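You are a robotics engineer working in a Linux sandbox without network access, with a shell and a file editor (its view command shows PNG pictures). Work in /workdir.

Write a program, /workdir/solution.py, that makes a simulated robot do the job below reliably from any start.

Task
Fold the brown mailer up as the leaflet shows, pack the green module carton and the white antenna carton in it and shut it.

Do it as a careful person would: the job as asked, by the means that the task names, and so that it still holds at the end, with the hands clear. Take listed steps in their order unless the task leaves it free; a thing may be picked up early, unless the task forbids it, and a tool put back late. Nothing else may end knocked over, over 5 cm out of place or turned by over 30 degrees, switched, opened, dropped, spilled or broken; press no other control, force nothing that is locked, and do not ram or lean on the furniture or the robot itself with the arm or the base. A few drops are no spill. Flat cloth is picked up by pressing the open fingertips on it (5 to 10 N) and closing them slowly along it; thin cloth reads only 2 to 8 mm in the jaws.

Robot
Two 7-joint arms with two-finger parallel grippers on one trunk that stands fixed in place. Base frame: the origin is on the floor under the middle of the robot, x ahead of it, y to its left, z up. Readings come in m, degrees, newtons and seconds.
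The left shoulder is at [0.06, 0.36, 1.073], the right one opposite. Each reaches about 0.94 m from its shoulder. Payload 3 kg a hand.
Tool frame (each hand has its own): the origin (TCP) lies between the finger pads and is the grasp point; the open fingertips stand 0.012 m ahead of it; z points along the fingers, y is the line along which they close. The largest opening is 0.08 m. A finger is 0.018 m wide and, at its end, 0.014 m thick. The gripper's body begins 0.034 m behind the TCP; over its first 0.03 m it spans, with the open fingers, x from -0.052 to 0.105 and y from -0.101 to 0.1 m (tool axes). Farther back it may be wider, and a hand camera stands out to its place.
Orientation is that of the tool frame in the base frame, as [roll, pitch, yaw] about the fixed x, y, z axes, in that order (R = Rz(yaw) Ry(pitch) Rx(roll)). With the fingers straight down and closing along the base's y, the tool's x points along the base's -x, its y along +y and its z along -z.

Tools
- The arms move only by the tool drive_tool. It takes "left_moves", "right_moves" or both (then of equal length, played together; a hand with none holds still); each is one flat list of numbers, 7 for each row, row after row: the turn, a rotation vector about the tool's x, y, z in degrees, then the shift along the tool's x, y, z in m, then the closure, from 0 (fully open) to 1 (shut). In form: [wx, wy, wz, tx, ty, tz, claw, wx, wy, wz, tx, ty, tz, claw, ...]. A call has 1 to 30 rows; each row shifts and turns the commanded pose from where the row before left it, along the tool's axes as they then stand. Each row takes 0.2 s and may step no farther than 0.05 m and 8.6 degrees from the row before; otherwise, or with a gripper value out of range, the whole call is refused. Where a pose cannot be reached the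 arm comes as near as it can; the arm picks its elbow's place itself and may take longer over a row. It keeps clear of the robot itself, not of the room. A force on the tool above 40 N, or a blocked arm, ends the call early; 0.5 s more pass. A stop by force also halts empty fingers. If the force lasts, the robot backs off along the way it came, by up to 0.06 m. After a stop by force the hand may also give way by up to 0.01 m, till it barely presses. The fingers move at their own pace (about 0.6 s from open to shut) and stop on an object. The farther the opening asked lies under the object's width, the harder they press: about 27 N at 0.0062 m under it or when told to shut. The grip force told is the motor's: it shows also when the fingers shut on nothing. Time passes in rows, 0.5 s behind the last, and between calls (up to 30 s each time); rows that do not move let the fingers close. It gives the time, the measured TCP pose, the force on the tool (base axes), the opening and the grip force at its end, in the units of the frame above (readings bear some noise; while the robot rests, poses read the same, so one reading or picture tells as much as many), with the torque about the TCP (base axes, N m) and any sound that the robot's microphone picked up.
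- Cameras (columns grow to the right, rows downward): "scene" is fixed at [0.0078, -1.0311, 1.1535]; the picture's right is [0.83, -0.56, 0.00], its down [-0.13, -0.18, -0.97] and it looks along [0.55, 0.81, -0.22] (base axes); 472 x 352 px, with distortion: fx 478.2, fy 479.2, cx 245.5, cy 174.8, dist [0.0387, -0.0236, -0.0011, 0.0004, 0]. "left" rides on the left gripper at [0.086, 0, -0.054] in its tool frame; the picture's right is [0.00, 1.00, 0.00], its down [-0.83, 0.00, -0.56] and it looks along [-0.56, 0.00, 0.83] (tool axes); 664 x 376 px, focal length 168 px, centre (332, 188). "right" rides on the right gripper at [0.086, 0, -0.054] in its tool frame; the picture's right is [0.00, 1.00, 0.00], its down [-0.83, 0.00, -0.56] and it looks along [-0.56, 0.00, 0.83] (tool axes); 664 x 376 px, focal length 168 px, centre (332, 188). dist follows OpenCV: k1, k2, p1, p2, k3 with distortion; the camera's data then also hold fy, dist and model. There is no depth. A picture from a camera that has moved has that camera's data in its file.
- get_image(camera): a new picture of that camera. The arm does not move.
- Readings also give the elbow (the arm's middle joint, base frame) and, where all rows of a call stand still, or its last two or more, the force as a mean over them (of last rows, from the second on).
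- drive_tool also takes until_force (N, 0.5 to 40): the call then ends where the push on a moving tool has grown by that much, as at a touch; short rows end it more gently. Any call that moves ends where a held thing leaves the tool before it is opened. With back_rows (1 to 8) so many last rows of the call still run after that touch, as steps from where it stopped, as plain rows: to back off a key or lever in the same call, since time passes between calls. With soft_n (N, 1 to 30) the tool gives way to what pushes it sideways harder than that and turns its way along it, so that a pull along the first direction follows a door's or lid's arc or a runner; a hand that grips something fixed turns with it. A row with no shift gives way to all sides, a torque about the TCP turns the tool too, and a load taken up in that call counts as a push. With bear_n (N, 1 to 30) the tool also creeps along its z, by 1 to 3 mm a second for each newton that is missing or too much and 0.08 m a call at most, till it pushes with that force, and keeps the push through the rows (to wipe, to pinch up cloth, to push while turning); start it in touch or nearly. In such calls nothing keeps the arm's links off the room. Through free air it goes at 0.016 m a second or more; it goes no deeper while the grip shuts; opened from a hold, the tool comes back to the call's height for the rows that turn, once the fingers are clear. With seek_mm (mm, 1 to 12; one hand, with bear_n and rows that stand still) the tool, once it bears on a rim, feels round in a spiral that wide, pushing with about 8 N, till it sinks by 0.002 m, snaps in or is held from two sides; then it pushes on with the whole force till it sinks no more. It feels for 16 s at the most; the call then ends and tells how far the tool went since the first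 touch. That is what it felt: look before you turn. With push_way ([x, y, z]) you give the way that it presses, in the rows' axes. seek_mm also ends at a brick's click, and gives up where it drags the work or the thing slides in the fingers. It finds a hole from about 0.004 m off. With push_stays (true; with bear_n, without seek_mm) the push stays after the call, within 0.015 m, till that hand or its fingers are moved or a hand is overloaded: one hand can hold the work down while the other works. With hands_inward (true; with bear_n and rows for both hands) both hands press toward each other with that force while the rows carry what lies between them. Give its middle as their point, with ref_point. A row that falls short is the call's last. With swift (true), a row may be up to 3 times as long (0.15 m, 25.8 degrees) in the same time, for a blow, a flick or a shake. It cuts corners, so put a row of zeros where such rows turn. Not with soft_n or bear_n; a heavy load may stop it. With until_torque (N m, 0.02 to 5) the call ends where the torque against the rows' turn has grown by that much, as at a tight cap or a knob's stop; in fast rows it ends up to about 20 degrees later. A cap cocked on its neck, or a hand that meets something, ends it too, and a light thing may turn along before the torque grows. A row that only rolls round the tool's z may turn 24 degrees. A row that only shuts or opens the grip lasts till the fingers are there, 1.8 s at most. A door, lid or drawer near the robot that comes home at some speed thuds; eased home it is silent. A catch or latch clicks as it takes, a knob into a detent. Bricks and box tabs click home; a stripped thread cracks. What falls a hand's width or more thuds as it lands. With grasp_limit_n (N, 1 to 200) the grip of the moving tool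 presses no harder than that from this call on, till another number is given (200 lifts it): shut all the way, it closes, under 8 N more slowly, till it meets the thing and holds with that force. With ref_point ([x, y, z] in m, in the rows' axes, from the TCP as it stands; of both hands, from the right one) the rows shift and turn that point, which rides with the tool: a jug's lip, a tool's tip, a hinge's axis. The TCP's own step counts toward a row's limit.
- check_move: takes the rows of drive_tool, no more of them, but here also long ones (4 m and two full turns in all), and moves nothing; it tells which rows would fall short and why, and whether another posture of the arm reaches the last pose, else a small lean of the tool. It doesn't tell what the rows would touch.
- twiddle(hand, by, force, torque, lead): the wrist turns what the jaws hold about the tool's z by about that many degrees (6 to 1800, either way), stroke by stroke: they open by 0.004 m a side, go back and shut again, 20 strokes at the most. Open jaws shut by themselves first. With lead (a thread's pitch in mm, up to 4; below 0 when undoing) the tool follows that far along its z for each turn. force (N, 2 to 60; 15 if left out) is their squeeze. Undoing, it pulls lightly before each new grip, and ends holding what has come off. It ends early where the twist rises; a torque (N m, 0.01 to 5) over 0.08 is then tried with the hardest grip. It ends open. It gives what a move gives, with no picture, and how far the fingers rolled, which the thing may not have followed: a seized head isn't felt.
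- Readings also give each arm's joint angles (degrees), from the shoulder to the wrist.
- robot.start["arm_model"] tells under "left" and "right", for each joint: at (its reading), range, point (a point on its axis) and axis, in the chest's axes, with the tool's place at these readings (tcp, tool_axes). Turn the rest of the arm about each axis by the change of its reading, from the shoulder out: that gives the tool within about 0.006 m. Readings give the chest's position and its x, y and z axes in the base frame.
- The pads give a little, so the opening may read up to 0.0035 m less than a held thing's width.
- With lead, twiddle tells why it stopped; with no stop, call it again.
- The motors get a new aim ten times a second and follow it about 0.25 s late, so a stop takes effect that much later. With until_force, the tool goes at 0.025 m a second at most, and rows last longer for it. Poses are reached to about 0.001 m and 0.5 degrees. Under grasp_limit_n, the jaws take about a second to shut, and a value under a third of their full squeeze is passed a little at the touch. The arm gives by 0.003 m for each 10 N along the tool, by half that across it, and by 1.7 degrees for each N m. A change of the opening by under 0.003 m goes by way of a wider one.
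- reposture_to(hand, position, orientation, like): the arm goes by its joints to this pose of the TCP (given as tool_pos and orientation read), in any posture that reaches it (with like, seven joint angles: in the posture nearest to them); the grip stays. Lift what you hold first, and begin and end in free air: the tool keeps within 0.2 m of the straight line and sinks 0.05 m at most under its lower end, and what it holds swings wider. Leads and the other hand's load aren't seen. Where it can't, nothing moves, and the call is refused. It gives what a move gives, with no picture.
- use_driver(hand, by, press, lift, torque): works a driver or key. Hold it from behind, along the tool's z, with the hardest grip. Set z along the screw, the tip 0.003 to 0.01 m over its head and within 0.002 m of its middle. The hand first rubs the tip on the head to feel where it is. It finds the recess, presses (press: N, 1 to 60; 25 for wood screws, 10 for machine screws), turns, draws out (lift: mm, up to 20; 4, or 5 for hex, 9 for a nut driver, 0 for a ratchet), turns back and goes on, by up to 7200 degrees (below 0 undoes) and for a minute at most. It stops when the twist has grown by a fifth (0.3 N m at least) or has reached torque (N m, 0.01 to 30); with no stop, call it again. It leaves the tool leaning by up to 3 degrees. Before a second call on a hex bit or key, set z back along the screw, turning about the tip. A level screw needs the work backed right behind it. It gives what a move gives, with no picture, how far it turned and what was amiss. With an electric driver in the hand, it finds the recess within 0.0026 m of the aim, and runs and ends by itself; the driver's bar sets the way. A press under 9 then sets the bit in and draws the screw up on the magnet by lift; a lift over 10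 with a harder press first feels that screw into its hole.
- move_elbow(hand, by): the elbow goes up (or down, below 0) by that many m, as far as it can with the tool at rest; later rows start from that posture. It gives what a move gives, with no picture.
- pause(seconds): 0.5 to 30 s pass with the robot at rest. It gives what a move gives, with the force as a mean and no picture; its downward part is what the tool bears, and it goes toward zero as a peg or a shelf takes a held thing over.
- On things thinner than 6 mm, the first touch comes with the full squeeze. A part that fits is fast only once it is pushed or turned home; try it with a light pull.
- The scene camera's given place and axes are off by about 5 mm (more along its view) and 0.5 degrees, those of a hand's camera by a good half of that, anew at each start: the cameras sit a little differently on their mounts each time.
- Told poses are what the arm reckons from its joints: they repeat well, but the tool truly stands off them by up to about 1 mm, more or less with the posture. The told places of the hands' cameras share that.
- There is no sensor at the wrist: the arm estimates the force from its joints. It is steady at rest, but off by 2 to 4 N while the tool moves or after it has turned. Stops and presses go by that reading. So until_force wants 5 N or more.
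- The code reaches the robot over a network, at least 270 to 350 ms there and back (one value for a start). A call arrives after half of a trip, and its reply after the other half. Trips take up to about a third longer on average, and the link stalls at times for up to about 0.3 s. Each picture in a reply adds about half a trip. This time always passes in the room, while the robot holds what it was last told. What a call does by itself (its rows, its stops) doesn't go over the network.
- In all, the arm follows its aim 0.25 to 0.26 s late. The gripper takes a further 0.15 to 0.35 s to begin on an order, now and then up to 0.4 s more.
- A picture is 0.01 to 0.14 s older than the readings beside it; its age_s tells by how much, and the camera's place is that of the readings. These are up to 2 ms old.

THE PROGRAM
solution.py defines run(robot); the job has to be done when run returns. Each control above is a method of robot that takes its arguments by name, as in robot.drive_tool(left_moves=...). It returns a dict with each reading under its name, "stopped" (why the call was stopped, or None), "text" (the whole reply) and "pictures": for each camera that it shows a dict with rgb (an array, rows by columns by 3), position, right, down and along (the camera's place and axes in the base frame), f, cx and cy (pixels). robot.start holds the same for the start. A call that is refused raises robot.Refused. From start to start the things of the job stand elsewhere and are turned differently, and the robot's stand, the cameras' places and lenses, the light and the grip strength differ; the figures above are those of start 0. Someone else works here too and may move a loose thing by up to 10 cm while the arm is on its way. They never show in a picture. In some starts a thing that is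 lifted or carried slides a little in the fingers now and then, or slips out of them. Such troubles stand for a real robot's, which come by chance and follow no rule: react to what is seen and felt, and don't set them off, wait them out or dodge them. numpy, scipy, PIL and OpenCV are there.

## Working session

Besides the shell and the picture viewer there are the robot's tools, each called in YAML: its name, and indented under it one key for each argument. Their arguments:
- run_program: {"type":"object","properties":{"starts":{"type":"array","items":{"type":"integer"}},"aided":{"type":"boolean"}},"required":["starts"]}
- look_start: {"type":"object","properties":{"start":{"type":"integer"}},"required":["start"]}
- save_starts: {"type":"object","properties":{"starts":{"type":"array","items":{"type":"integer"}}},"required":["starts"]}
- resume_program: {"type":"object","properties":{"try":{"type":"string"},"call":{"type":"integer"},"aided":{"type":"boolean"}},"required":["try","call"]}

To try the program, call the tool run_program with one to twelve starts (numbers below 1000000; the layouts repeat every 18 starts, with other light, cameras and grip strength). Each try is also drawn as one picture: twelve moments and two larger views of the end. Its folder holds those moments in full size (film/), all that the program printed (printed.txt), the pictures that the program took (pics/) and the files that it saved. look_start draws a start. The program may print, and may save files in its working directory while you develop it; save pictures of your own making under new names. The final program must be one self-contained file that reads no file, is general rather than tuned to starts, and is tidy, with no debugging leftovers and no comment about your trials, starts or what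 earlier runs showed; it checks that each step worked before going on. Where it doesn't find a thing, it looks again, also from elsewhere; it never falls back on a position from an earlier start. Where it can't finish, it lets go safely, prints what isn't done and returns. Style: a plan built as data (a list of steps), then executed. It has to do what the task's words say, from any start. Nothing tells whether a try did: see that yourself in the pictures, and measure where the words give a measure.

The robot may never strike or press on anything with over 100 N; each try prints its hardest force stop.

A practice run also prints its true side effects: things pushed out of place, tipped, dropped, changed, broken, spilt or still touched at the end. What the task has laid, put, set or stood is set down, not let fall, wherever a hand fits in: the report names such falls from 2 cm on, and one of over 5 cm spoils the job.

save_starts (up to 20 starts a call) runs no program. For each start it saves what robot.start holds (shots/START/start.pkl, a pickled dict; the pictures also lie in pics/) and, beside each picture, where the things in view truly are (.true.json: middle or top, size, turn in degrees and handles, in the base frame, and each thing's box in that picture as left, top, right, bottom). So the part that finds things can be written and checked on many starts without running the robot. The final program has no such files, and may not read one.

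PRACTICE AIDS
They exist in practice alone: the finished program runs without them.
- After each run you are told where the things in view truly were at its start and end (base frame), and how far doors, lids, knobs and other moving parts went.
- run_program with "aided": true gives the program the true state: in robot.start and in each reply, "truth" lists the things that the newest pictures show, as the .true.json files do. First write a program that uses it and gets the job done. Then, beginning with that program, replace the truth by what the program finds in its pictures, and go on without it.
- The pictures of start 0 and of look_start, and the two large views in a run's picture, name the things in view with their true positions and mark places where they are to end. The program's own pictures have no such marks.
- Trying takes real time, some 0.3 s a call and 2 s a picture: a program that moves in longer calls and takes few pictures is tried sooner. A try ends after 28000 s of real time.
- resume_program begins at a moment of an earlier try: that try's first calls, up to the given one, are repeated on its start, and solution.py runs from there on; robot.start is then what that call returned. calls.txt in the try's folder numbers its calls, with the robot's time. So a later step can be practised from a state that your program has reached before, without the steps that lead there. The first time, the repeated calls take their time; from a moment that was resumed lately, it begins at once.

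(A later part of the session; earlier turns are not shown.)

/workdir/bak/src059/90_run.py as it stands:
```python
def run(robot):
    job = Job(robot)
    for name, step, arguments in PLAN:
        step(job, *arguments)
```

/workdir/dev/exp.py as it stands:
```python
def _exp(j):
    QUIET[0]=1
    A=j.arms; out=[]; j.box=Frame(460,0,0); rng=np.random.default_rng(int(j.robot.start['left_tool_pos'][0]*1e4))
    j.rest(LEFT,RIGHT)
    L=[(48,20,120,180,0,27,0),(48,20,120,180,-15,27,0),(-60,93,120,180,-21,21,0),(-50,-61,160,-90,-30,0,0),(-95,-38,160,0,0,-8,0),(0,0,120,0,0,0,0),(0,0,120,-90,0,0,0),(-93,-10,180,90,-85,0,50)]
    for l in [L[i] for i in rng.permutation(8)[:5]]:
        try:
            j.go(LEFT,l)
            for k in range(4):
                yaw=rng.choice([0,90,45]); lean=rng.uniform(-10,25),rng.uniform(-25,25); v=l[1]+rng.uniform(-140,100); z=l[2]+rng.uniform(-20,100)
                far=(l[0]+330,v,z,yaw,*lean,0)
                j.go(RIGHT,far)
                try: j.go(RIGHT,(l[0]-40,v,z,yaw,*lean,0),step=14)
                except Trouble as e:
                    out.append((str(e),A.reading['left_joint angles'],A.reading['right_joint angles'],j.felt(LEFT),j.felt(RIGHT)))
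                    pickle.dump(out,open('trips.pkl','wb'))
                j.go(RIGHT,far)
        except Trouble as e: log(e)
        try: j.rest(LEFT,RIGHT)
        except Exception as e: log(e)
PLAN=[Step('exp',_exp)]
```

```bash
cd /workdir && sed -n 331,630p src/50_job.py && cat src/90_run.py
```

```text
        self.hop(hand, corner(length - 29, 9), 60)
        self.go(hand, corner(length - 29, 0.5), step=1.2)
        table = self.felt(hand)[2] - CARD + 0.2
        self.holds[hand] = "flat"
        self.press(-hand, *hold, depth=10)
        del self.holds[hand]
        self.go(hand, corner(length - 29, 8), corner(length + 7, 8), corner(length + 7, 3), step=8)
        z, slack = table + 1.0, 2.0
        self.go(hand, corner(length + 7, z), step=0.8)
        for r in np.arange(length + 5, length - 12, -1.2):
            z = max(z + 0.6 * (table + 0.6 - self.felt(hand)[2]), table - 0.3)
            self.go(hand, corner(r, z), step=1.5)
            slack = min(slack, stuck())
            if stuck() - slack > 2:
                break
        else:
            raise Trouble("the flap's edge was not felt")
        offset = r + stuck() - slack - length
        angles = np.r_[0, span(0, 52, 5)]
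        radii = length - np.interp(angles, [0, 10, 30, 50], [6, 7.5, 6.5, 4.5])
        arc = [corner(offset + r * cos(a), z + r * sin(a)) for a, r in zip(angles, radii)]
        away = np.r_[flap.outward, 0, 0, 0, 0, 0]
        brace = self.aim(-hand) + 4 * away
        self.go_both({hand: arc, -hand: [brace] * len(arc)})
        lifted = stuck() - slack > 1.8
        self.go_both({hand: [arc[-1] + 5 * away, arc[-1] + 0.7 * length * away],
                      -hand: [brace + raised(-3 * away, 2)] * 2}, 8)
        if not lifted:
            raise Trouble("the flap's edge slipped off the fingers")

    def raise_front(self):
        """Get the open jaws round the front wall's edge, shut them and turn the wall upright."""
        flap, gap, depth, hold = FRONT_FLAP, 36.0, 20.0, (66, 20, 180, -14, 29)

        def round_edge(at, lean):
            r = flap.length * cos(at) + CARD / 2 * sin(at) - depth * sin(lean) - gap / 2 * cos(lean)
            z = CARD / 2 * (1 - cos(at)) + flap.length * sin(at) - depth * cos(lean) + gap / 2 * sin(lean)
            return flap.way(r, z, lean, 90, gap)

        if self.bends["front"] < 19:
            self.lift_edge(RIGHT, flap, hold)
        else:
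            self.press(LEFT, *hold, depth=7)
        first = max(self.bends["front"], 25)
        angle = max(first + 20, 62)
        leans = min(27, 100 - angle), 90 - angle
        self.hop(RIGHT, round_edge(first, leans[0]) + np.r_[20 * flap.outward, 0, 0, 0, 0, 0])
        self.go(RIGHT, *[round_edge(a, np.interp(a, [first, angle - 15], leans)) for a in span(first, angle - 15)], step=4)
        self.seize(RIGHT, CARD, "front wall")
        self.holds[RIGHT] = "edge"
        self.rest(LEFT)
        start, crease = self.aim(RIGHT), np.r_[flap.crease, CARD / 2]
        self.go(RIGHT, *[np.r_[crease + turn(-a, 0, 0) @ (start[:3] - crease), start[3:5], start[5] + a, 0]
                         for a in span(0, 90 - angle)], step=8)

    def raise_back(self):
        """Hold the back wall down and turn the floor up by the pinched front wall, to break their crease."""
        held = self.aim(RIGHT)
        hold = vec(-60, FLOOR_V + 32, CARD + 6, 180, -21, 21, 0)

        def tilted(angle):
            return held + [0, 2 * FLOOR_V * (1 - cos(angle)), 2 * FLOOR_V * sin(angle), 0, 0, 0, 0]

        self.hop(LEFT, raised(hold, 8), 70)
        self.go(LEFT, raised(hold, -9), step=2)
        self.go(RIGHT, *map(tilted, span(0, 88)), step=8)
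        self.go(RIGHT, *map(tilted, span(88, 42)), step=12)
        self.go(LEFT, raised(hold, 15), step=6)
        self.go(LEFT, hold + [-140, 0, 60, 0, 0, 0, 0])
        self.rest(LEFT)
        self.go(RIGHT, *map(tilted, span(42, 3)), step=12)
        self.go(RIGHT, tilted(0.5), step=1.5)
        self.hold_flat(LEFT)
        self.bends["front"] = 50
        self.expect("back", 35, 24)

    def fold_back_wall(self):
        def pushing(angle, radius, u, lean_u, lean_v):
            return touching(BACK_FLAP.behind(angle, radius, u), -90, lean_u, lean_v)

        def sweep(*keys, step):
            self.go(RIGHT, *[pushing(*key) for key in blend(*keys)], step=step)

        self.hold_flat(LEFT)
        self.hop(RIGHT, pushing(18, 135, 165, 55, 0), 130)
        sweep((18, 135, 165, 55, 0), (18, 135, 110, 55, 0), (35, 138, 110, 60, 0), (70, 145, 108, 58, 20),
              (125, 140, 106, 50, 28), (125, 130, 70, 35, 32), (125, 55, 30, 20, 32), step=12)
        sweep((125, 55, 30, 20, 32), (157, 55, 30, 20, 28), step=3)
        self.robot.pause(seconds=12)
        sweep((157, 55, 30, 20, 28), (125, 55, 30, 20, 32), (105, 130, 70, 35, 32), (100, 140, 106, 50, 28),
              (70, 145, 108, 58, 20), (70, 145, 190, 58, 20), step=12)
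        self.rest(RIGHT)
        self.bends.update({("back ear", side): -20 for side in HANDS})
        self.expect("back", 91, 80)

    def fold_front_wall(self):
        def pushing(angle):
            early = np.interp(angle, [70, 135], [1, 0])
            return touching(FRONT_FLAP.behind(angle, 55, -28), 45 * early, -6 * early, -12 - 15 * early)

        self.hold_flat(LEFT)
        between = (80, -100, 120, 50, -15, -5, 0)
        self.go(RIGHT, between)
        self.hop(RIGHT, pushing(35))
        self.go(RIGHT, *map(pushing, span(35, 135)), step=5)
        self.go(RIGHT, *map(pushing, span(135, 157)), step=3)
        self.robot.pause(seconds=12)
        self.go(RIGHT, *map(pushing, span(157, 70, 10)), step=10)
        self.go(RIGHT, raised(pushing(70), 50), between)
        self.rest(RIGHT)
        self.bends.update({("front ear", side): -20 for side in HANDS})
        self.expect("front", 91, 80)

    def fold_back_ear(self, hand):
        def pushing(angle, radius, z, *stance):
            spot = outside(vec(EAR_U, FLOOR_V, z), vec(1, 0, 0), vec(0, -1, 0), angle, radius)
            return mirrored(hand, touching(spot, *stance))

        keys = [(-48, 58, 36, 108, 40, 12), (0, 48, 36, 84, 42, -4), (40, 48, 35, 62, 34, -4), (68, 50, 32, 38, 27, -2),
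                (88, 52, 30, 0, 10, -4), (104, 50, 30, 0, -2, -5), (140, 45, 30, 0, -4, -10), (185, 45, 30, 0, -4, -10)]
        path = [pushing(*key) for key in blend(*keys)]
        self.hold_flat(-hand)
        self.go(hand, path[0] + mirrored(hand, (50, 0, 20, 0, 0, 0, 0)), path[0])
        self.go(hand, *path, step=8)
        self.robot.pause(seconds=1)
        self.go(hand, *[pushing(*key) for key in blend(keys[-1], keys[-2], (70, 58, 30, 0, 0, -3), step=10)])
        self.shift(hand, u=70 * hand, v=-20, z=60)
        self.rest(hand)
        self.expect(("back ear", hand), 97, 50)

    def fold_front_ear(self, hand):
        def pushing(angle, radius, z, *stance):
            spot = outside(vec(EAR_U, -FLOOR_V, z), vec(1, 0, 0), vec(0, 1, 0), angle, radius)
            return mirrored(hand, touching(spot, *stance))

        keys = [(-48, 48, 9, 0, 18, 0), (0, 60, 9, 0, 18, -3), (35, 54, 9, 0, 18, 0), (70, 46, 22, 0, 8, 4),
                (100, 42, 24, 0, 0, 4), (150, 42, 24, 0, 0, 4), (185, 42, 24, 0, 0, 4)]
        path = [pushing(*key) for key in blend(*keys, step=8)]
        self.hold_flat(-hand)
        self.hop(hand, path[0])
        self.go(hand, *path, step=8)
        self.robot.pause(seconds=1)
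        self.go(hand, *[pushing(*key) for key in blend(keys[-1], keys[-3], (70, 50, 30, 0, 0, 4), step=10)])
        self.rest(hand)
        self.expect(("front ear", hand), 97, 50)

    def straighten_back(self, hand):
        def pushing(angle):
            return mirrored(hand, touching(BACK_FLAP.behind(angle, 135, 120), 90, 55, 12))

        self.hold_flat(-hand)
        self.go(hand, pushing(52) + mirrored(hand, (70, 0, 0, 0, 0, 0, 0)), pushing(52))
        self.go(hand, *map(pushing, span(52, 89)), pushing(75), step=8)
        self.shift(hand, u=70 * hand)
        self.rest(LEFT, RIGHT)
        self.expect("back", 88, 76)

    def roll_side(self, hand):
        """Tilt the box to get a finger under the side wall, raise that and roll it over the ears."""
        self.hold_wall(-hand, "front wall")
        held, rear = raised(self.aim(-hand), 5), vec(0, FLOOR_V, 0)

        def tilted(angle):
            return np.r_[rear + turn(-angle, 0, 0) @ (held[:3] - rear), stance(turn(-angle, 0, 0) @ box_axes(held)), 0]

        def raising(angle):
            lean = np.interp(angle, [5, 20, 50, 90], [24, 38, 38, 12])
            spot = SIDE_FLAP.behind(angle, np.interp(angle, [5, 20, 45], [129, 122, 114]), 0)
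            return mirrored(hand, touching(spot, np.interp(angle, [35, 70], [90, 0]), lean, 0))

        def straddling(pad_u, z, clear=1.5):
            gap = FLOOR_U + CARD / 2 + clear - pad_u
            return vec(pad_u + gap / 2, 0, z, 0, 0, 0, gap)

        self.hop(hand, raising(5.5) + mirrored(hand, (20, 0, 0, 0, 0, 0, 0)))
        self.go(-hand, *map(tilted, span(0, 25)), step=8)
        self.go(hand, raising(5.5), step=4)
        self.go(-hand, *map(tilted, span(25, 3)), step=8)
        self.go(-hand, held, raised(held, -5), step=2)
        self.go(hand, *map(raising, span(5.5, 90)), step=12)
        over = [(90, 0, 108, 0, 5, 0, 0), (78, 0, 96, 0, 0, 0, 0), straddling(74, 84, 24), straddling(77, 66, 27),
                straddling(77, 64, 27), straddling(56, 62, 6), straddling(54, 50, 4), straddling(60, 38),
                straddling(70, 30), straddling(77, 28), straddling(91, 35, 0)]
        for part in (over[:5], over[5:8], over[8:]):
            self.go(hand, *[mirrored(hand, way) for way in part], step=5)
        self.seat_tabs(hand)

    def seat_tabs(self, hand):
        """Keep the rolled wall together with a light pinch and press its ridge down with the palm."""
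        before = self.arms.clicks
        for gap in (8, 11.5, 6, 11.5, 8.5, 12):
            self.go(hand, mirrored(hand, (95, 0, 28, 0, 0, 0, gap)), step=4)
            self.go(hand, *[mirrored(hand, (95, 0, 10, 0, 0, 0, gap))] * 3, step=1.5)
            if self.arms.clicks > before:
                break
        self.shift(hand, z=13, step=4)
        self.let_go(hand, 30, 60)
        self.rest(LEFT, RIGHT)
        self.bends.update({(name, hand): 90 for name in ("front ear", "back ear", "ridge", "inner")}, front=90, back=90)
        self.bends["lid"] = self.bends["lid"] or 1
        self.expect(("outer", hand), 90, 82)
        self.bends["outer", hand] = 90

    def pack(self, colour, side):
        pose = self.find_carton(colour)
        if pose is None:
            hand = side
        else:
            hand, lean = self.pick(colour, pose), 12
            place = mirrored(side, (33, 3, CARD + 6 + CARTONS[colour][1] / 2 * sin(lean), 0, -lean, 0, 0))
            self.go(hand, mirrored(hand, (230, 0, 30, 0, 0, 0, 0)), step=20)
            self.locate()
            self.go(hand, mirrored(hand, (200, 0, 88, 0, 0, 0, 0)), raised(place, 76), step=20)
            self.set_down(hand, place)
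        if not self.is_packed(colour, hand):
            raise Trouble(f"the {colour} carton is not seen in the mailer")

    def lid_hinge(self):
        return vec(0, FLOOR_V + WALL * cos(self.bends["back"]), CARD / 2 + WALL * sin(self.bends["back"]))

    def on_lid(self, hand, u, along, inward, axes, gap):
        """A way point given in the lid's own frame, in which the lid stands upright at v = 0."""
        lid, hinge = turn(self.bends["back"] + self.bends["lid"] - 90, 0, 0), self.lid_hinge()
        return mirrored(hand, np.r_[hinge + lid @ vec(u, -inward, along), stance(lid @ axes), gap])

    def fold_tuck(self, hand):
        def pinching(angle, u=64, gap=0):
            axes = turn(angle, 0, 0) @ box_axes(vec(0, 0, 0, -90, 80, 0, 0))
            return self.on_lid(hand, u, LID + 38 * cos(angle), 38 * sin(angle), axes, gap)

        self.hold_wall(-hand, "side wall")
        first = self.bends["tuck"]
        self.go(hand, pinching(first, 200, 60), pinching(first, 100, 60))
        self.go(hand, pinching(first, gap=60), step=10)
        self.seize(hand, CARD, "tuck flap")
        self.go(hand, *map(pinching, span(first, 95)))
        self.go(hand, *map(pinching, span(95, 55, 8)))
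        self.let_go(hand, 50, 120)
        self.rest(hand)
        self.expect("tuck", 48, 30)

    def fold_wing(self, hand):
        axes = box_axes(vec(0, 0, 0, -90, 80, 0, 0))

        def pushing(angle, radius, gap):
            point, normal = outside(vec(WING_U, 0), vec(1, 0), vec(0, 1), angle, radius)
            u, inward = point + 7 * abs(normal[1]) * normal
            return self.on_lid(hand, u, 62, inward - 7 - gap / 2, axes, gap)

        self.hold_wall(-hand, "side wall")
        keys = [(-30, 52, 60), (10, 46, 60), (40, 46, 60), (90, 42, 60), (135, 40, 60)]
        path = [pushing(*key) for key in blend(*keys)]
        self.go(hand, path[0] + mirrored(hand, (70, 0, 10, 0, 0, 0, 0)), path[0])
        self.go(hand, *path, step=6)
        self.go(hand, *[self.on_lid(hand, u, 62, 2, axes, gap) for u, gap in ((55, 44), (52, 28), (51, 16), (51, 10))], step=2)
        self.robot.pause(seconds=2)
        self.grip(hand, 80)
        self.go(hand, pushing(100, 66, 80), step=8)
        self.shift(hand, u=120 * hand, step=15)
        self.rest(LEFT, RIGHT)
        self.expect(("wing", hand), 95, 75)

    def shut_lid(self):
        """Cradle the corner of lid and tuck in the open jaws and turn it down till the tuck is in."""

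        def cradling(lid, tuck, gap=70.0, on_tuck=38.0):
            on_lid = np.sqrt(gap ** 2 - (on_tuck * sin(tuck)) ** 2) - on_tuck * cos(tuck)
            up, forward, hinge = vec(0, 0, 1), vec(0, -1, 0), vec(0, FLOOR_V + 1, CARD / 2 + WALL)
            front, _ = outside(hinge + LID * (cos(lid) * up + sin(lid) * forward), up, forward, lid + tuck, on_tuck)
            across = outside(hinge, up, forward, lid, LID - on_lid)[0] - front
            lean = min(np.degrees(np.arctan2(-across[2], across[1])), np.interp(tuck, [25, 70], [35, 56]))
            return np.r_[front + gap / 2 * vec(0, cos(lean), -sin(lean)), 90, 0, lean, gap]

        hold = vec(-93.5, -10, RIM + 9, 90, -85, 0, 50)
        self.hop(LEFT, hold + [-60, 0, 6, 0, 0, 0, 0])
        self.go(LEFT, raised(hold, 6), step=15)
        self.holds[LEFT] = "flat"
        self.go(LEFT, raised(hold, -3), step=1.5)
        lid, tuck = max(self.bends["lid"], 0), self.bends["tuck"]
        self.hop(RIGHT, cradling(lid - 8, tuck - 23), 270)
        keys = (lid - 8, tuck - 23), (lid, tuck), (lid + 4, 107), (69, 107)
        self.go(RIGHT, *[cradling(*key) for key in blend(*keys)], step=6)
        self.go(RIGHT, (0, -29, self.aim(RIGHT)[2] + 3, 90, 0, 0, 80), (0, -29, RIM + 1, 90, 0, 0, 80), step=2)
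        self.go(LEFT, raised(hold, 8), hold + [-90, 0, 30, 0, 0, 0, 0], step=15)
        self.rest(LEFT)
        self.shift(RIGHT, z=35)
        self.go(RIGHT, (0, -42, RIM + 30, 0, 0, 0, 70), (0, -42, RIM + 15, 0, 0, 0, 70))
        self.go(RIGHT, (0, -42, RIM - 4, 0, 0, 0, 70), step=1.5)
        self.robot.pause(seconds=5)
        self.shift(RIGHT, z=20, step=3)
        self.rest(RIGHT)
        self.bends.update(back=90, tuck=90)
        self.expect("lid", 90, 84)


# After trouble in a step, its panels are looked at anew and the plan goes back by so many steps.
Step = namedtuple("Step", "name action arguments panels back", defaults=((), (), 0))

PLAN = [
    Step("find the things", Job.survey),
    Step("make room", Job.clear_room),
    Step("lay the blank square", Job.square_up, back=1),
    Step("keep the room clear", Job.clear_room),
    Step("raise the front wall", Job.raise_front, (), ["front"], back=3),
    Step("raise the back wall", Job.raise_back, (), ["back", "front"], back=1),
    Step("fold the back wall", Job.fold_back_wall, (), ["back"]),
    Step("fold the front wall", Job.fold_front_wall, (), ["front"]),
    Step("fold the right back ear", Job.fold_back_ear, [RIGHT], ["back", ("back ear", RIGHT)]),
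    Step("fold the right front ear", Job.fold_front_ear, [RIGHT], ["front", ("front ear", RIGHT)]),
    Step("fold the left back ear", Job.fold_back_ear, [LEFT], ["back", ("back ear", LEFT)]),
    Step("fold the left front ear", Job.fold_front_ear, [LEFT], ["front", ("front ear", LEFT)]),
    Step("set the back wall upright", Job.straighten_back, [LEFT], ["back"]),
    Step("keep the room clear", Job.clear_room),
    Step("lock the right side wall", Job.roll_side, [RIGHT], [("outer", RIGHT), ("ridge", RIGHT)]),
    Step("lock the left side wall", Job.roll_side, [LEFT], [("outer", LEFT), ("ridge", LEFT)]),
    Step("pack the green module carton", Job.pack, ["green", LEFT]),
    Step("pack the white antenna carton", Job.pack, ["white", RIGHT]),
    Step("fold the tuck flap", Job.fold_tuck, [RIGHT], ["tuck"]),
    Step("fold the right wing", Job.fold_wing, [RIGHT], [("wing", RIGHT)]),
    Step("fold the left wing", Job.fold_wing, [LEFT], [("wing", LEFT)]),
    Step("shut the lid", Job.shut_lid, (), ["lid", "tuck"]),
]
ATTEMPTS = 5


def run(robot):
    job = Job(robot)
    failures = [0] * len(PLAN)
    index = 0
    while index < len(PLAN) and max(failures) < ATTEMPTS:
        step = PLAN[index]
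        try:
            step.action(job, *step.arguments)
            index += 1
        except (Trouble, robot.Refused) as trouble:
            print(f"Trouble in '{step.name}': {trouble}")
            failures[index] += 1
            index -= step.back
            for holder_first in (False, True, False, True):
                try:
                    job.recover(step.panels, holder_first)
                    break
                except (Trouble, robot.Refused) as further:
                    print(f"Trouble in drawing back: {further}")
            else:
                break
    if index < len(PLAN):
        print("Not done: " + "; ".join(step.name for step in PLAN[index:]))
    else:
        print("The mailer is folded, packed and shut.")
```

```bash
cd /workdir && cat dev/debug.py dev/build.py dev/s.py dev/r.sh; ls tries 2>/dev/null | tail -8; ls
```

```text
# ---- development wrapper ----
import pickle, base64, traceback, zlib
np.set_printoptions(precision=1,suppress=True,linewidth=200)
def log(*a): open('log.txt','a').write(' '.join(str(x) for x in a)+'\n')
def things(r):
    T=r.get('truth',[]); return T['things'] if isinstance(T,dict) else T
def abbr(n): return ''.join(w[0] for w in n[13:].split())
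_last={}
def changes(r,full=False):
    out=[]
    for t in things(r):
        if t['name']=='brown mailer': k,v='box',(*[round(x*1000) for x in t['centre']],round(wrap(t['yaw']+90)),t['tilt'])
        elif t['name'].startswith('brown mailer') and 'now' in t: k,v=abbr(t['name']),round(t['now'])
        elif 'carton' in t['name'] and 'centre' in t: k,v=t['name'][0].upper(),(*[round(x*1000) for x in t['centre']],round(t['yaw']),t['tilt'])
        else: continue
        if (full and v) or np.abs(np.array(_last.get(k,0))-v).max()>1: out.append('%s=%s'%(k,str(v).replace(' ',''))); _last[k]=v
    return ' '.join(sorted(out))
QUIET=[0]
def tr(k,r=None):
    for t in things(r or JOB.arms.reading):
        if t['name'].startswith('brown mailer') and abbr(t['name'])==k: return t
_drive=Arms.drive
def guard(s,paths):
    h=next(iter(paths)); ws=paths[h]; o=paths.get(-h,[s.aim[-h]])[-1]
    if min(np.linalg.norm((w-o)[:2]) for w in ws)>260 or (len(ws)==2 and np.linalg.norm((ws[0]-ws[1])[:3])<3): return
    n=min(ws,key=lambda w:np.linalg.norm((w-o)[:2])); d=np.r_[(o-n)[:2]/np.linalg.norm((o-n)[:2]),0,0,0,0,0]; bad=[]
    for k in (24,12):
        P={**paths,h:[ws[0]]+[w+k*d for w in ws[1:]]}
        t=s.robot.check_move(**{HANDS[g]+'_moves':[float(x) for a,b in zip(W,W[1:]) for x in s.row(a,b)] for g,W in P.items()})['text']
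        if 'meet' not in t: break
        bad=[k,re.search(r'row \d+',t)[0],len(ws)-1]
    if bad: log('   GUARD',s.reading['t'],*bad)
def drive(s,paths,*a):
    if GUARD: guard(s,paths)
    try: _drive(s,paths,*a)
    finally:
        B=JOB.box or Frame(0,0,90); o=[]
        for h,ws in paths.items():
            c=B.to_local(ws[-1]); e=B.to_local(s.felt(h))-c
            o+=[HANDS[h][0].upper(),' '.join('%d'%round(x) for x in c)]+(['err',e[:6] if abs(e[3:6]).max()>1.2 else e[:3]] if abs(e[:6]).max()>1.2 else [])+(['w%.1f'%(e[6]+c[6])] if abs(e[6])>.6 else [])
            if JOINTS: o+=[[round(x) for x in s.reading[HANDS[h]+'_joint angles']]]
        if not QUIET[0]: log(s.reading['t'],*o,'|',changes(s.reading),*[l[:100] for l in s.reading['text'].split('\n') if not l.startswith(("left","right","t:","chest","stops so"))])
Arms.drive=drive
_rep=Arms.reposture
def rep(s,h,w,l):
    t=s.reading['t']; _rep(s,h,w,l)
    if s.reading['t']>t: log(s.reading['t'],'reposture',h,(s.felt(h)-s.aim[h])[:6],[round(x) for x in s.reading[HANDS[h]+'_joint angles']])
Arms.reposture=rep
PIV={'back wall':(0,61.5),'front wall':(0,-61.5),'left outer wall':(-98.3,0),'right outer wall':(98.3,0)}
def true_frame(r):
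    p=[];q=[]
    for t in things(r):
        if not t['name'].startswith('brown mailer'): continue
        n=t['name'][13:]
        if n=='':
            c=complex(*t['centre'][:2])*1000; p+=[-50,50]; q+=[c+k*np.exp(1j*np.radians(t['yaw'])) for k in (-50,50)]
        if n in PIV: p.append(complex(*PIV[n])); q.append(complex(*t['pivot'][:2])*1000)
    if len(p)<2: return None
    p=np.array(p);q=np.array(q); r=((q-q.mean())*np.conj(p-p.mean())).sum(); r/=abs(r); o=q.mean()-r*p.mean()
    return Frame(o.real,o.imag,wrap(np.degrees(np.angle(r))+90))
NAMES={'fw':'front','bw':'back','l':'lid','tf':'tuck',**{c+k:(n,sd) for c,sd in(('l',-1),('r',1)) for k,n in dict(fe='front ear',be='back ear',lw='wing',ow='outer',wt='ridge',iw='inner').items()}}
def true_bends(r): return {NAMES[abbr(t['name'])]:t['now'] for t in things(r) if t['name'].startswith('brown mailer') and 'now' in t}

LOOKS=[];NPIC=[0];TR=[[]]
def _look(s,*names):
    R={n:s.robot.get_image(camera=n) for n in names or CAMERAS}; TR[0]=sum((things(r) for r in R.values()),[]); V=[]
    for n,r in R.items():
        V.append(View(r['pictures'][n],s.cameras[n])); V[-1].n=(NPIC[0],n); NPIC[0]+=1
    return V
Job.look=_look
def rec(fn,views,*a):
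    LOOKS.append(dict(fn=fn,step=CUR[0],n=[v.n for v in views],a=a,cams={k:dict(c.__dict__) for k,c in JOB.cameras.items()},truth=TR[0])); pickle.dump(LOOKS,open('looks.pkl','wb'))
INV={v:k for k,v in NAMES.items()}
_follow=follow
def follow(views,pose,bends,doubtful):
    rec('follow',views,pose,dict(bends),doubtful); p,b=_follow(views,pose,bends,doubtful); r={'truth':TR[0]}; T=true_frame(r); tb=true_bends(r)
    e=np.r_[p[:2]-T.pose[:2],wrap(p[2]-T.pose[2])] if T else vec(0)
    log('   see#%d'%(len(LOOKS)-1),p,'%.2f'%SHARE[0],*(['ERR',e] if np.abs(e).max()>1.5 else []),*['%s=%d/%s'%(INV[k],v,'%d'%tb[k] if k in tb else '?') for k,v in b.items() if k in doubtful or abs(tb.get(k,v)-v)>6],'|',changes(r))
    return p,b
_fit=fit;SHARE=[0]
def fit(*a,**k):
    r=_fit(*a,**k); SHARE[0]=r[2]; return r
_spot=spot_carton
def spot_carton(views,colour):
    rec('spot_carton',views,colour); p=_spot(views,colour); t=[t for t in TR[0] if t['name'].startswith(colour) and 'carton' in t['name']]
    e=np.r_[p[:2]-1000*vec(*t[0]['centre'][:2]),wrap(p[2]-t[0]['yaw'],0,180)] if t and p is not None else vec(0)
    if p is None or abs(e).max()>2 or len(views)==1: log('   carton#%d'%(len(LOOKS)-1),colour,p,'%.2f'%SHARE[0],e)
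    return p
_among=carton_among
def carton_among(view,*a):
    rec('carton_among',[view],*a); r=_among(view,*a); log('   among#%d'%(len(LOOKS)-1),r); return r or TRUTH
def snap(*cams):
    JOB.look(*(cams or ('scene',))); log('   snap',NPIC[0],changes({'truth':TR[0]}))
_init=Job.__init__
def init(job,robot):
    global JOB
    JOB=job; _init(job,robot)
    if STATE:
        st=pickle.loads(zlib.decompress(base64.b64decode(STATE))); job.arms.aim=st.pop('aim')
        for k,d in st.pop('cameras').items(): job.cameras[k].__dict__.update(d)
        job.__dict__.update({k:(Frame(*v[1:]) if isinstance(v,tuple) and v[:1]==('Frame',) else v) for k,v in st.items()})
Job.__init__=init
class Stop(Exception): pass
CUR=[-1];FAILS=[0]
def wrapped(i,step):
    def act(job,*a):
        if i<FIRST and CUR[0]<0: return
        CUR[0]=i
        st={k:(('Frame',*v.pose) if isinstance(v,Frame) else v) for k,v in job.__dict__.items() if k not in('robot','arms')}
        t=job.robot.pause(seconds=.5)['t']; st['aim']=job.arms.aim; st['cameras']={k:c.__dict__ for k,c in job.cameras.items()}
        if job.room is not None: st['room']=job.room.round().astype('i2')
        if not __import__('os').path.exists('state_%d.pkl'%i): pickle.dump((t,zlib.compress(pickle.dumps(st))),open('state_%d.pkl'%i,'wb'))
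        log('STEP',i,step.name,t)
        if i>LAST: raise Stop()
        try: step.action(job,*a)
        except Exception as e:
            known=isinstance(e,(Trouble,job.robot.Refused)); FAILS[0]+=1
            log('FAIL',repr(e)[:170] if known else traceback.format_exc(),[[round(x) for x in job.arms.reading[n+'_joint angles']] for n in ('left','right')]); snap('left','right','scene')
            if not known or FAILS[0]>MAXFAIL: raise Stop()
            raise
    return step._replace(action=act)
_run=run
def run(robot):
    PLAN[:]=[wrapped(i,s) for i,s in enumerate(PLAN+[Step('end',lambda j:0)])]
    try: _run(robot)
    except Stop: pass
def F(h): return vec(*JOB.arms.reading[HANDS[h]+'_force'])@JOB.box.axes
#!/usr/bin/env python3
# build.py [final] [from=RUN:STEP] [last=N] [truth=1] [joints=1]
import sys,glob,pickle,base64,os
os.chdir('/workdir')
o=dict(a.split('=') for a in sys.argv[1:] if '=' in a)
s=''.join(open(f).read() for f in sorted(glob.glob('src/*.py')))
if 'final' not in sys.argv:
    state='';first=0
    if 'from' in o:
        r,first=o['from'].split(':'); run=sorted(glob.glob('runs/'+r+'*'))[-1]
        t,b=pickle.load(open(run+'/state_%s.pkl'%first,'rb')); state=base64.b64encode(b).decode()
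        print('resume',run[5:],[l.split()[0] for l in open(run+'/calls.txt') if 'pause' in l and abs(float(l.split()[1])-t)<.26])
        first=o.get('first',first)
    s+='\nGUARD=%s'%o.get('guard',0)+'\nSTATE=%r;FIRST=%s;LAST=%s;TRUTH=%s;JOINTS=%s;MAXFAIL=%s\n'%(state,first,o.get('last',99),o.get('truth',0),o.get('joints',0),o.get('fails',4))+open('dev/debug.py').read()+(open('dev/exp.py').read() if 'exp' in sys.argv else '')
open('solution.py','w').write(s); compile(s,'solution.py','exec')
# compact summary of a run's logs: s.py [prefix] [start]
import sys,glob,re,os,time
P=sys.argv[1] if len(sys.argv)>1 and sys.argv[1]!='-' else sorted(os.listdir('/workdir/runs'))[-1][:3]
for f in sorted(glob.glob('/workdir/runs/%s_start%s/log.txt'%(P,sys.argv[2] if len(sys.argv)>2 else '*'))):
    o=[];step='';said=set();t=0
    def say(x):
        global step
        o.append(step+x); step=''
    for l in open(f):
        if l.startswith('STEP'): step='\n S%s '%l.split()[1] if 0 else '[S%s] '%l.split()[1]; last=l.split()[1],l.split()[-1]
        elif l.startswith('FAIL'): say('\n  FAIL '+re.sub(r'\(the readings.*|\[\[.*','',l[14:150]).strip()+'\n')
        elif 'GUARD' in l and l.split()[2]=='12': say(l.strip())
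        elif 'see#' in l:
            h=l.split('|')[0]; m=re.search(r'see#(\d+) \[(.*?)\] (\S+)',h); e=re.search(r'ERR \[(.*?)\]',h); x=[]
            if e and max(abs(float(v)) for v in e[1].split())>2.9: x.append('ERR '+' '.join(e[1].split()))
            if float(m[3])<.5: x.append(m[3])
            for k,a,b in re.findall(r'(\w+)=(-?\d+)/(-?\d+)',h):
                if abs(int(a)-int(b))>(18 if k[-1]=='e' else 7) and (k,int(b)//6) not in said: x.append('%s=%s/%s'%(k,a,b)); said.add((k,int(b)//6))
            if x: say('#%s '%m[1]+' '.join(x))
        elif 'carton#' in l:
            e=re.findall(r'\[(.*?)\]',l)
            if 'None' in l or max(abs(float(v)) for v in e[-1].split())>3: say(' '.join(l.split()))
        elif 'among#' in l or 'NOTE' in l or 'Error' in l: say(l.strip())
        elif 'stopped' in l: say('stop@'+l.split()[0])
        elif 'thud' in l: say('THUD@'+l.split()[0])
    print('==',f.split('/')[3],'last',*last,time.strftime('%H:%M'),'\n',*o)
#!/bin/bash
# r.sh [start] : last run's log; env S (from step) E (to step) N C; V=1 shows drives
cd /workdir; P=${P:-$(ls runs | tail -1 | cut -c1-3)}
for R in $(ls runs | grep -E "^${P}_start${1:-.*}\$"); do echo "== $(date +%T) $R"
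awk -v s=${S:-0} -v e=${E:-99} '/^STEP/{n=$2} n>=s&&n<=e' runs/$R/log.txt | if [ -n "$V" ]; then grep -v -E "^[0-9.]+ [RL] [^e]*\| $"; else grep -v -E "^[0-9.]+ [RLr]" | grep -v -E "see#[0-9]+ \[[^]]*\] 0.[5-9][0-9] \|" | sed -E 's/^STEP ([0-9]+) .* ([0-9]+)\.[0-9]$/S\1@\2/; s/ +/ /g; s/\|.*//' | tr -d '\n' | sed 's/FAIL/\nFAIL/g; s/S\([0-9]*@\)/ ;S\1/g'; echo; fi | tail -n ${N:-60} | cut -c1-${C:-3000}; done
bak
dev
pics
runs
shots
solution.py
src
start0
summ.py
```

```bash
cd /workdir; for s in 23 24 20; do awk '/^STEP/{n=$2} n>=21' runs/066_start$s/log.txt | cut -c1-170 | head -34; echo; done
```

```text
STEP 21 shut the lid 938.0
945.4 L -164 -3 114 79 -81 0 52 | 
947.1 L -153 -10 110 90 -85 0 50 | 
   see#40 [481.7 -25.5   3.8] 0.81 rlw=104/95 llw=104/98 | 
950.6 L -154 -10 81 90 -85 0 50 | 
952.3 L -94 -10 81 90 -85 0 50 | 
954.3 L -94 -10 72 90 -85 0 50 err [ 0.4 -0.7  2.9] | 
955.8 R 279 60 270 86 20 -1 80 | 
959.1 R 0 96 270 90 0 36 70 | 
961.1 R 0 96 198 90 0 36 70 | 
968.4 R 0 16 132 90 0 37 70 err [ 0.  -1.6  3.6] w71.2 | bw=91 l=32 tf=106
973.4 R 0 -19 76 90 0 -11 70 err [-0.2 -2.6  3.2] | G=(487,12,752,-175,0) W=(490,-57,752,5,0) box=(485,-24,741,5,0) bw=84 l=86 tf=66
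977.0 R 0 -29 67 90 0 0 80 err [-0.2  0.1  2.9] | bw=87 l=88 tf=51
979.9 L -184 -10 105 90 -85 0 50 | 
981.8 L -184 -10 120 90 -85 0 50 | 
989.0 L -302 86 164 -71 -28 1 76 | tf=49
990.6 L -319 100 170 -94 -20 1 80 | 
991.7 R 0 -29 102 90 0 0 80 | l=68 tf=51
995.7 R 0 -42 81 0 0 0 70 err [0.2 0.1 1.2] | G=(502,11,752,175,0) W=(494,-60,752,-5,0) box=(493,-26,741,-4,0) l=84 tf=58
999.2 R 0 -42 62 0 0 0 70 err [0.3 0.5 6.5] | l=92 tf=9
1007.3 R 0 -42 82 0 0 0 70 | l=85 tf=21
1012.8 R 279 60 170 86 20 -1 80 | G=(495,-3,752,-177,0) W=(496,-72,752,3,0) box=(490,-34,741,1,0) l=58
   see#41 [492.3 -33.7   0.7] 0.68 ERR [ 1.9  0.3 -0.2] l=55/58 tf=90/22 rlw=111/95 llw=109/98 | 
FAIL Trouble('the panel stands at 55 degrees') [[0, 6, 2, 136, 31, 41, -112], [15, 6, -13, 136, 33, 42, -113]]
   snap 112 
   see#42 [492.2 -33.8   0.8] 0.78 ERR [ 1.7  0.2 -0.1] l=55/58 tf=22/22 rlw=115/95 llw=111/98 | 
STEP 21 shut the lid 1019.8
1027.2 L -159 -7 112 84 -83 0 51 | 
1029.1 L -154 -10 110 90 -85 0 50 | 
   see#43 [492.2 -35.4   0.6] 0.74 ERR [ 1.8 -1.4 -0.3] rlw=117/95 llw=109/98 | 
1032.4 L -154 -10 81 90 -85 0 50 | 
1034.1 L -93 -10 81 90 -85 0 50 | 
1036.2 L -93 -10 72 90 -85 0 50 err [-0.3  0.7  3. ] | 
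1037.8 R 265 65 270 89 20 0 80 | 

STEP 21 shut the lid 855.3
862.2 L -158 -7 112 84 -83 0 51 | 
863.2 L -154 -10 110 90 -85 0 50 w51.0 | 
   see#39 [465.4  14.2  -1.3] 0.82 rlw=106/96 rwt=90/80 riw=90/98 llw=103/96 | 
866.1 L -154 -10 81 90 -85 0 50 w51.0 | 
867.9 L -94 -10 81 90 -85 0 50 w51.0 | 
869.9 L -94 -10 72 90 -85 0 50 err [1.1 0.3 2.7] w51.0 | 
871.5 R 312 102 270 91 20 0 80 w78.1 | 
874.7 R 0 97 270 90 0 36 70 w75.3 | 
876.7 R 0 97 199 90 0 36 70 | 
883.8 R 0 16 132 90 0 37 70 err [0.4 0.3 1.9] | bw=91 l=21 tf=106
888.7 R 0 -19 76 90 0 -11 70 err [-0.4 -0.5  2. ] | G=(471,47,752,180,0) l=66 tf=108
892.2 R 0 -29 67 90 0 0 80 err [ 0.  -0.9  2.5] | l=84 tf=95
894.9 L -183 -10 105 90 -85 0 50 w51.0 | 
896.6 L -183 -10 120 90 -85 0 50 w51.0 | 
904.2 L -278 78 165 -71 -26 0 77 | 
906.1 L -288 88 170 -89 -20 0 80 | 
907.2 R 0 -29 102 90 0 0 80 | 
911.1 R 0 -42 81 0 0 0 70 err [-0.1 -0.2  1.2] | 
914.5 R 0 -42 62 0 0 0 70 err [-0.4 -0.6  1.4] | l=90 tf=90
922.5 R 0 -42 82 0 0 0 70 | 
927.5 R 312 102 170 91 20 0 80 w79.0 | 
929.3 reposture 1 [-0.   0.2 -0.1  0.2  0.1 -0.1] [6, 6, -4, 135, 32, 42, -112]
   see#40 [464.9  14.   -1.2] 0.89 ERR [-2.  -0.  -0.1] l=103/90 rlw=106/96 rwt=90/80 riw=90/98 | 
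STEP 22 end 932.1

STEP 21 shut the lid 875.0
882.4 L -159 -6 112 84 -83 0 51 w55.1 | 
884.4 L -154 -10 110 90 -85 0 50 err [ 0.6  0.3 -1.3] | 
   see#43 [468.2 -20.4   2.7] 0.84 rlw=108/97 llw=105/96 | 
887.6 L -153 -10 81 90 -85 0 50 | 
889.3 L -93 -10 81 90 -85 0 50 | 
891.4 L -93 -10 72 90 -85 0 50 err [-0.   0.8  2.9] | 
893.0 R 284 78 270 87 20 -1 80 w78.4 | 
896.4 R 0 97 270 90 0 36 70 | 
898.4 R 0 97 198 90 0 36 70 | 
905.6 R 0 16 132 90 0 37 70 err [0.3 0.  2.2] w70.7 | bw=91 l=18 tf=108
910.6 R 0 -19 76 90 0 -11 70 err [-0.6 -0.7  3.2] w71.4 | l=65
914.2 R 0 -29 67 90 0 0 80 err [-0.4 -1.2  3.3] | l=84 tf=95
917.2 L -183 -10 105 90 -85 0 50 | 
919.0 L -183 -10 120 90 -85 0 50 | 
926.2 L -303 96 165 -75 -26 1 77 w75.9 | 
927.8 L -316 107 170 -93 -20 1 80 | 
928.9 R 0 -29 102 90 0 0 80 err [-0.  -0.9  1.7] | 
932.8 R 0 -42 81 0 0 0 70 err [-0.3 -0.2  2.2] | 
936.3 R 0 -42 62 0 0 0 70 err [-0.4 -0.5  1.7] | l=91 tf=89
944.4 R 0 -42 82 0 0 0 70 err [ 0.  -0.6  1.3] | 
949.5 R 284 78 170 87 20 -1 80 err [ 0.2 -0.7  2. ] | 
951.2 reposture 1 [ 0.2 -0.4 -0.3 -0.2  0.  -0.2] [7, 6, -5, 135, 32, 42, -112]
   see#44 [466.7 -18.9   2.5] 0.87 l=100/90 rlw=108/97 llw=105/96 | 
STEP 22 end 954.4
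```

```bash
cd /workdir && cat dev/vis.py; grep -h "carton#" runs/066_start*/log.txt runs/065_start*/log.txt | cut -c1-100 | head -60
```

```text
# offline replay of recorded vision calls
import sys,glob,pickle,time,numpy as np
from PIL import Image
import json
g={}; exec(''.join(open(f).read() for f in sorted(glob.glob('/workdir/src/*.py'))),g); globals().update({k:v for k,v in g.items() if k[0]!='_'})
src=open('/workdir/dev/debug.py').read()
for a,b in (('def things','_last='),('PIV=','LOOKS=')): exec(src[src.index(a):src.index(b)])
np.set_printoptions(precision=1,suppress=True,linewidth=200)
INV={v:k for k,v in NAMES.items()}
def load(run): return pickle.load(open('/workdir/runs/%s/looks.pkl'%run,'rb'))
def files(run): return sorted([f for f in glob.glob('/workdir/runs/%s/pics/*.png'%run) if not f.split('/')[-1].startswith('000')],key=lambda f:int(f.split('/')[-1].split('_')[0]))
def views(run,L):
    fs=files(run); V=[]
    for i,n in L['n']:
        f=fs[i]; assert n in f,(f,n)
        p=json.load(open(f[:-4]+'.json')); p['rgb']=np.array(Image.open(f).convert('RGB')); c=Camera(1); c.__dict__.update(L['cams'][n]); V.append(View(p,c)); V[-1].rgb=p['rgb']
    return V
def runs(*pre): return [f.split('/')[3] for p in pre for f in sorted(glob.glob('/workdir/runs/%s*/looks.pkl'%p))]
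def save(ims,cols=2,name='m'):
    H=max(i.shape[0] for i in ims);W=max(i.shape[1] for i in ims); M=np.zeros((H*-(-len(ims)//cols),W*cols,3),'u1')
    for k,i in enumerate(ims):
        if i.ndim==2: i=np.dstack([np.uint8(np.clip(i,0,1)*255)]*3)
        M[k//cols*H:k//cols*H+i.shape[0],k%cols*W:k%cols*W+i.shape[1]]=i
    Image.fromarray(M).save('/workdir/pics/%s.png'%name)
   carton#4 white [ 544.2 -211.7  106.4] 0.57 [-44.8 193.3  34.4]
   carton#5 white [ 437.9 -142.3  140.3] 0.58 [-151.1  262.7   68.3]
   carton#6 white [808.3 -49.8  99.3] 0.51 [219.3 355.2  27.3]
   carton#7 white [726.8  23.2 141.6] 0.64 [137.8 428.2  69.6]
   carton#31 green [684.4 344.1  -2.2] 0.98 [ 0.4 -0.9 -0.2]
   carton#35 white [ 589.5 -406.2   72.1] 0.99 [ 0.5 -1.2  0.1]
   carton#3 green [546.8 277.  128.9] 0.98 [-0.2 -0.  -0.1]
   carton#20 green None 0.00 [0.]
   carton#26 green None 0.00 [0.]
   carton#27 green [561.1 327.    0.6] 0.70 [ 1.1 -1.   0.6]
   carton#28 green [560.3 327.6   0. ] 0.95 [ 0.3 -0.4  0. ]
   carton#32 white [ 629.6 -326.3  148. ] 0.93 [ 0.6 -0.3 -0. ]
   carton#1 white [ 711.6 -389.4  101.8] 0.86 [-2.4  0.6 -0.2]
   carton#19 green None 0.00 [0.]
   carton#25 green None 0.00 [0.]
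   carton#26 green [746.3 302.9 110.5] 0.98 [ 1.3 -1.1 -0.5]
   carton#27 green [745.4 304.8 110.3] 0.98 [ 0.4  0.8 -0.7]
   carton#31 white [ 712.4 -389.9  101.8] 0.99 [-1.6  0.1 -0.2]
   carton#3 green [604.7 267.5  74.3] 0.95 [ 0.7 -0.5  0.3]
   carton#3 green [541.7 239.9  70.8] 0.86 [ 0.7  1.9 -0.2]
   carton#18 green None 0.00 [0.]
   carton#31 green None 0.00 [0.]
   carton#0 green [686.5 489.1 143.6] 0.71 [-0.5  2.1  0.6]
   carton#17 green None 0.50 [0.]
```

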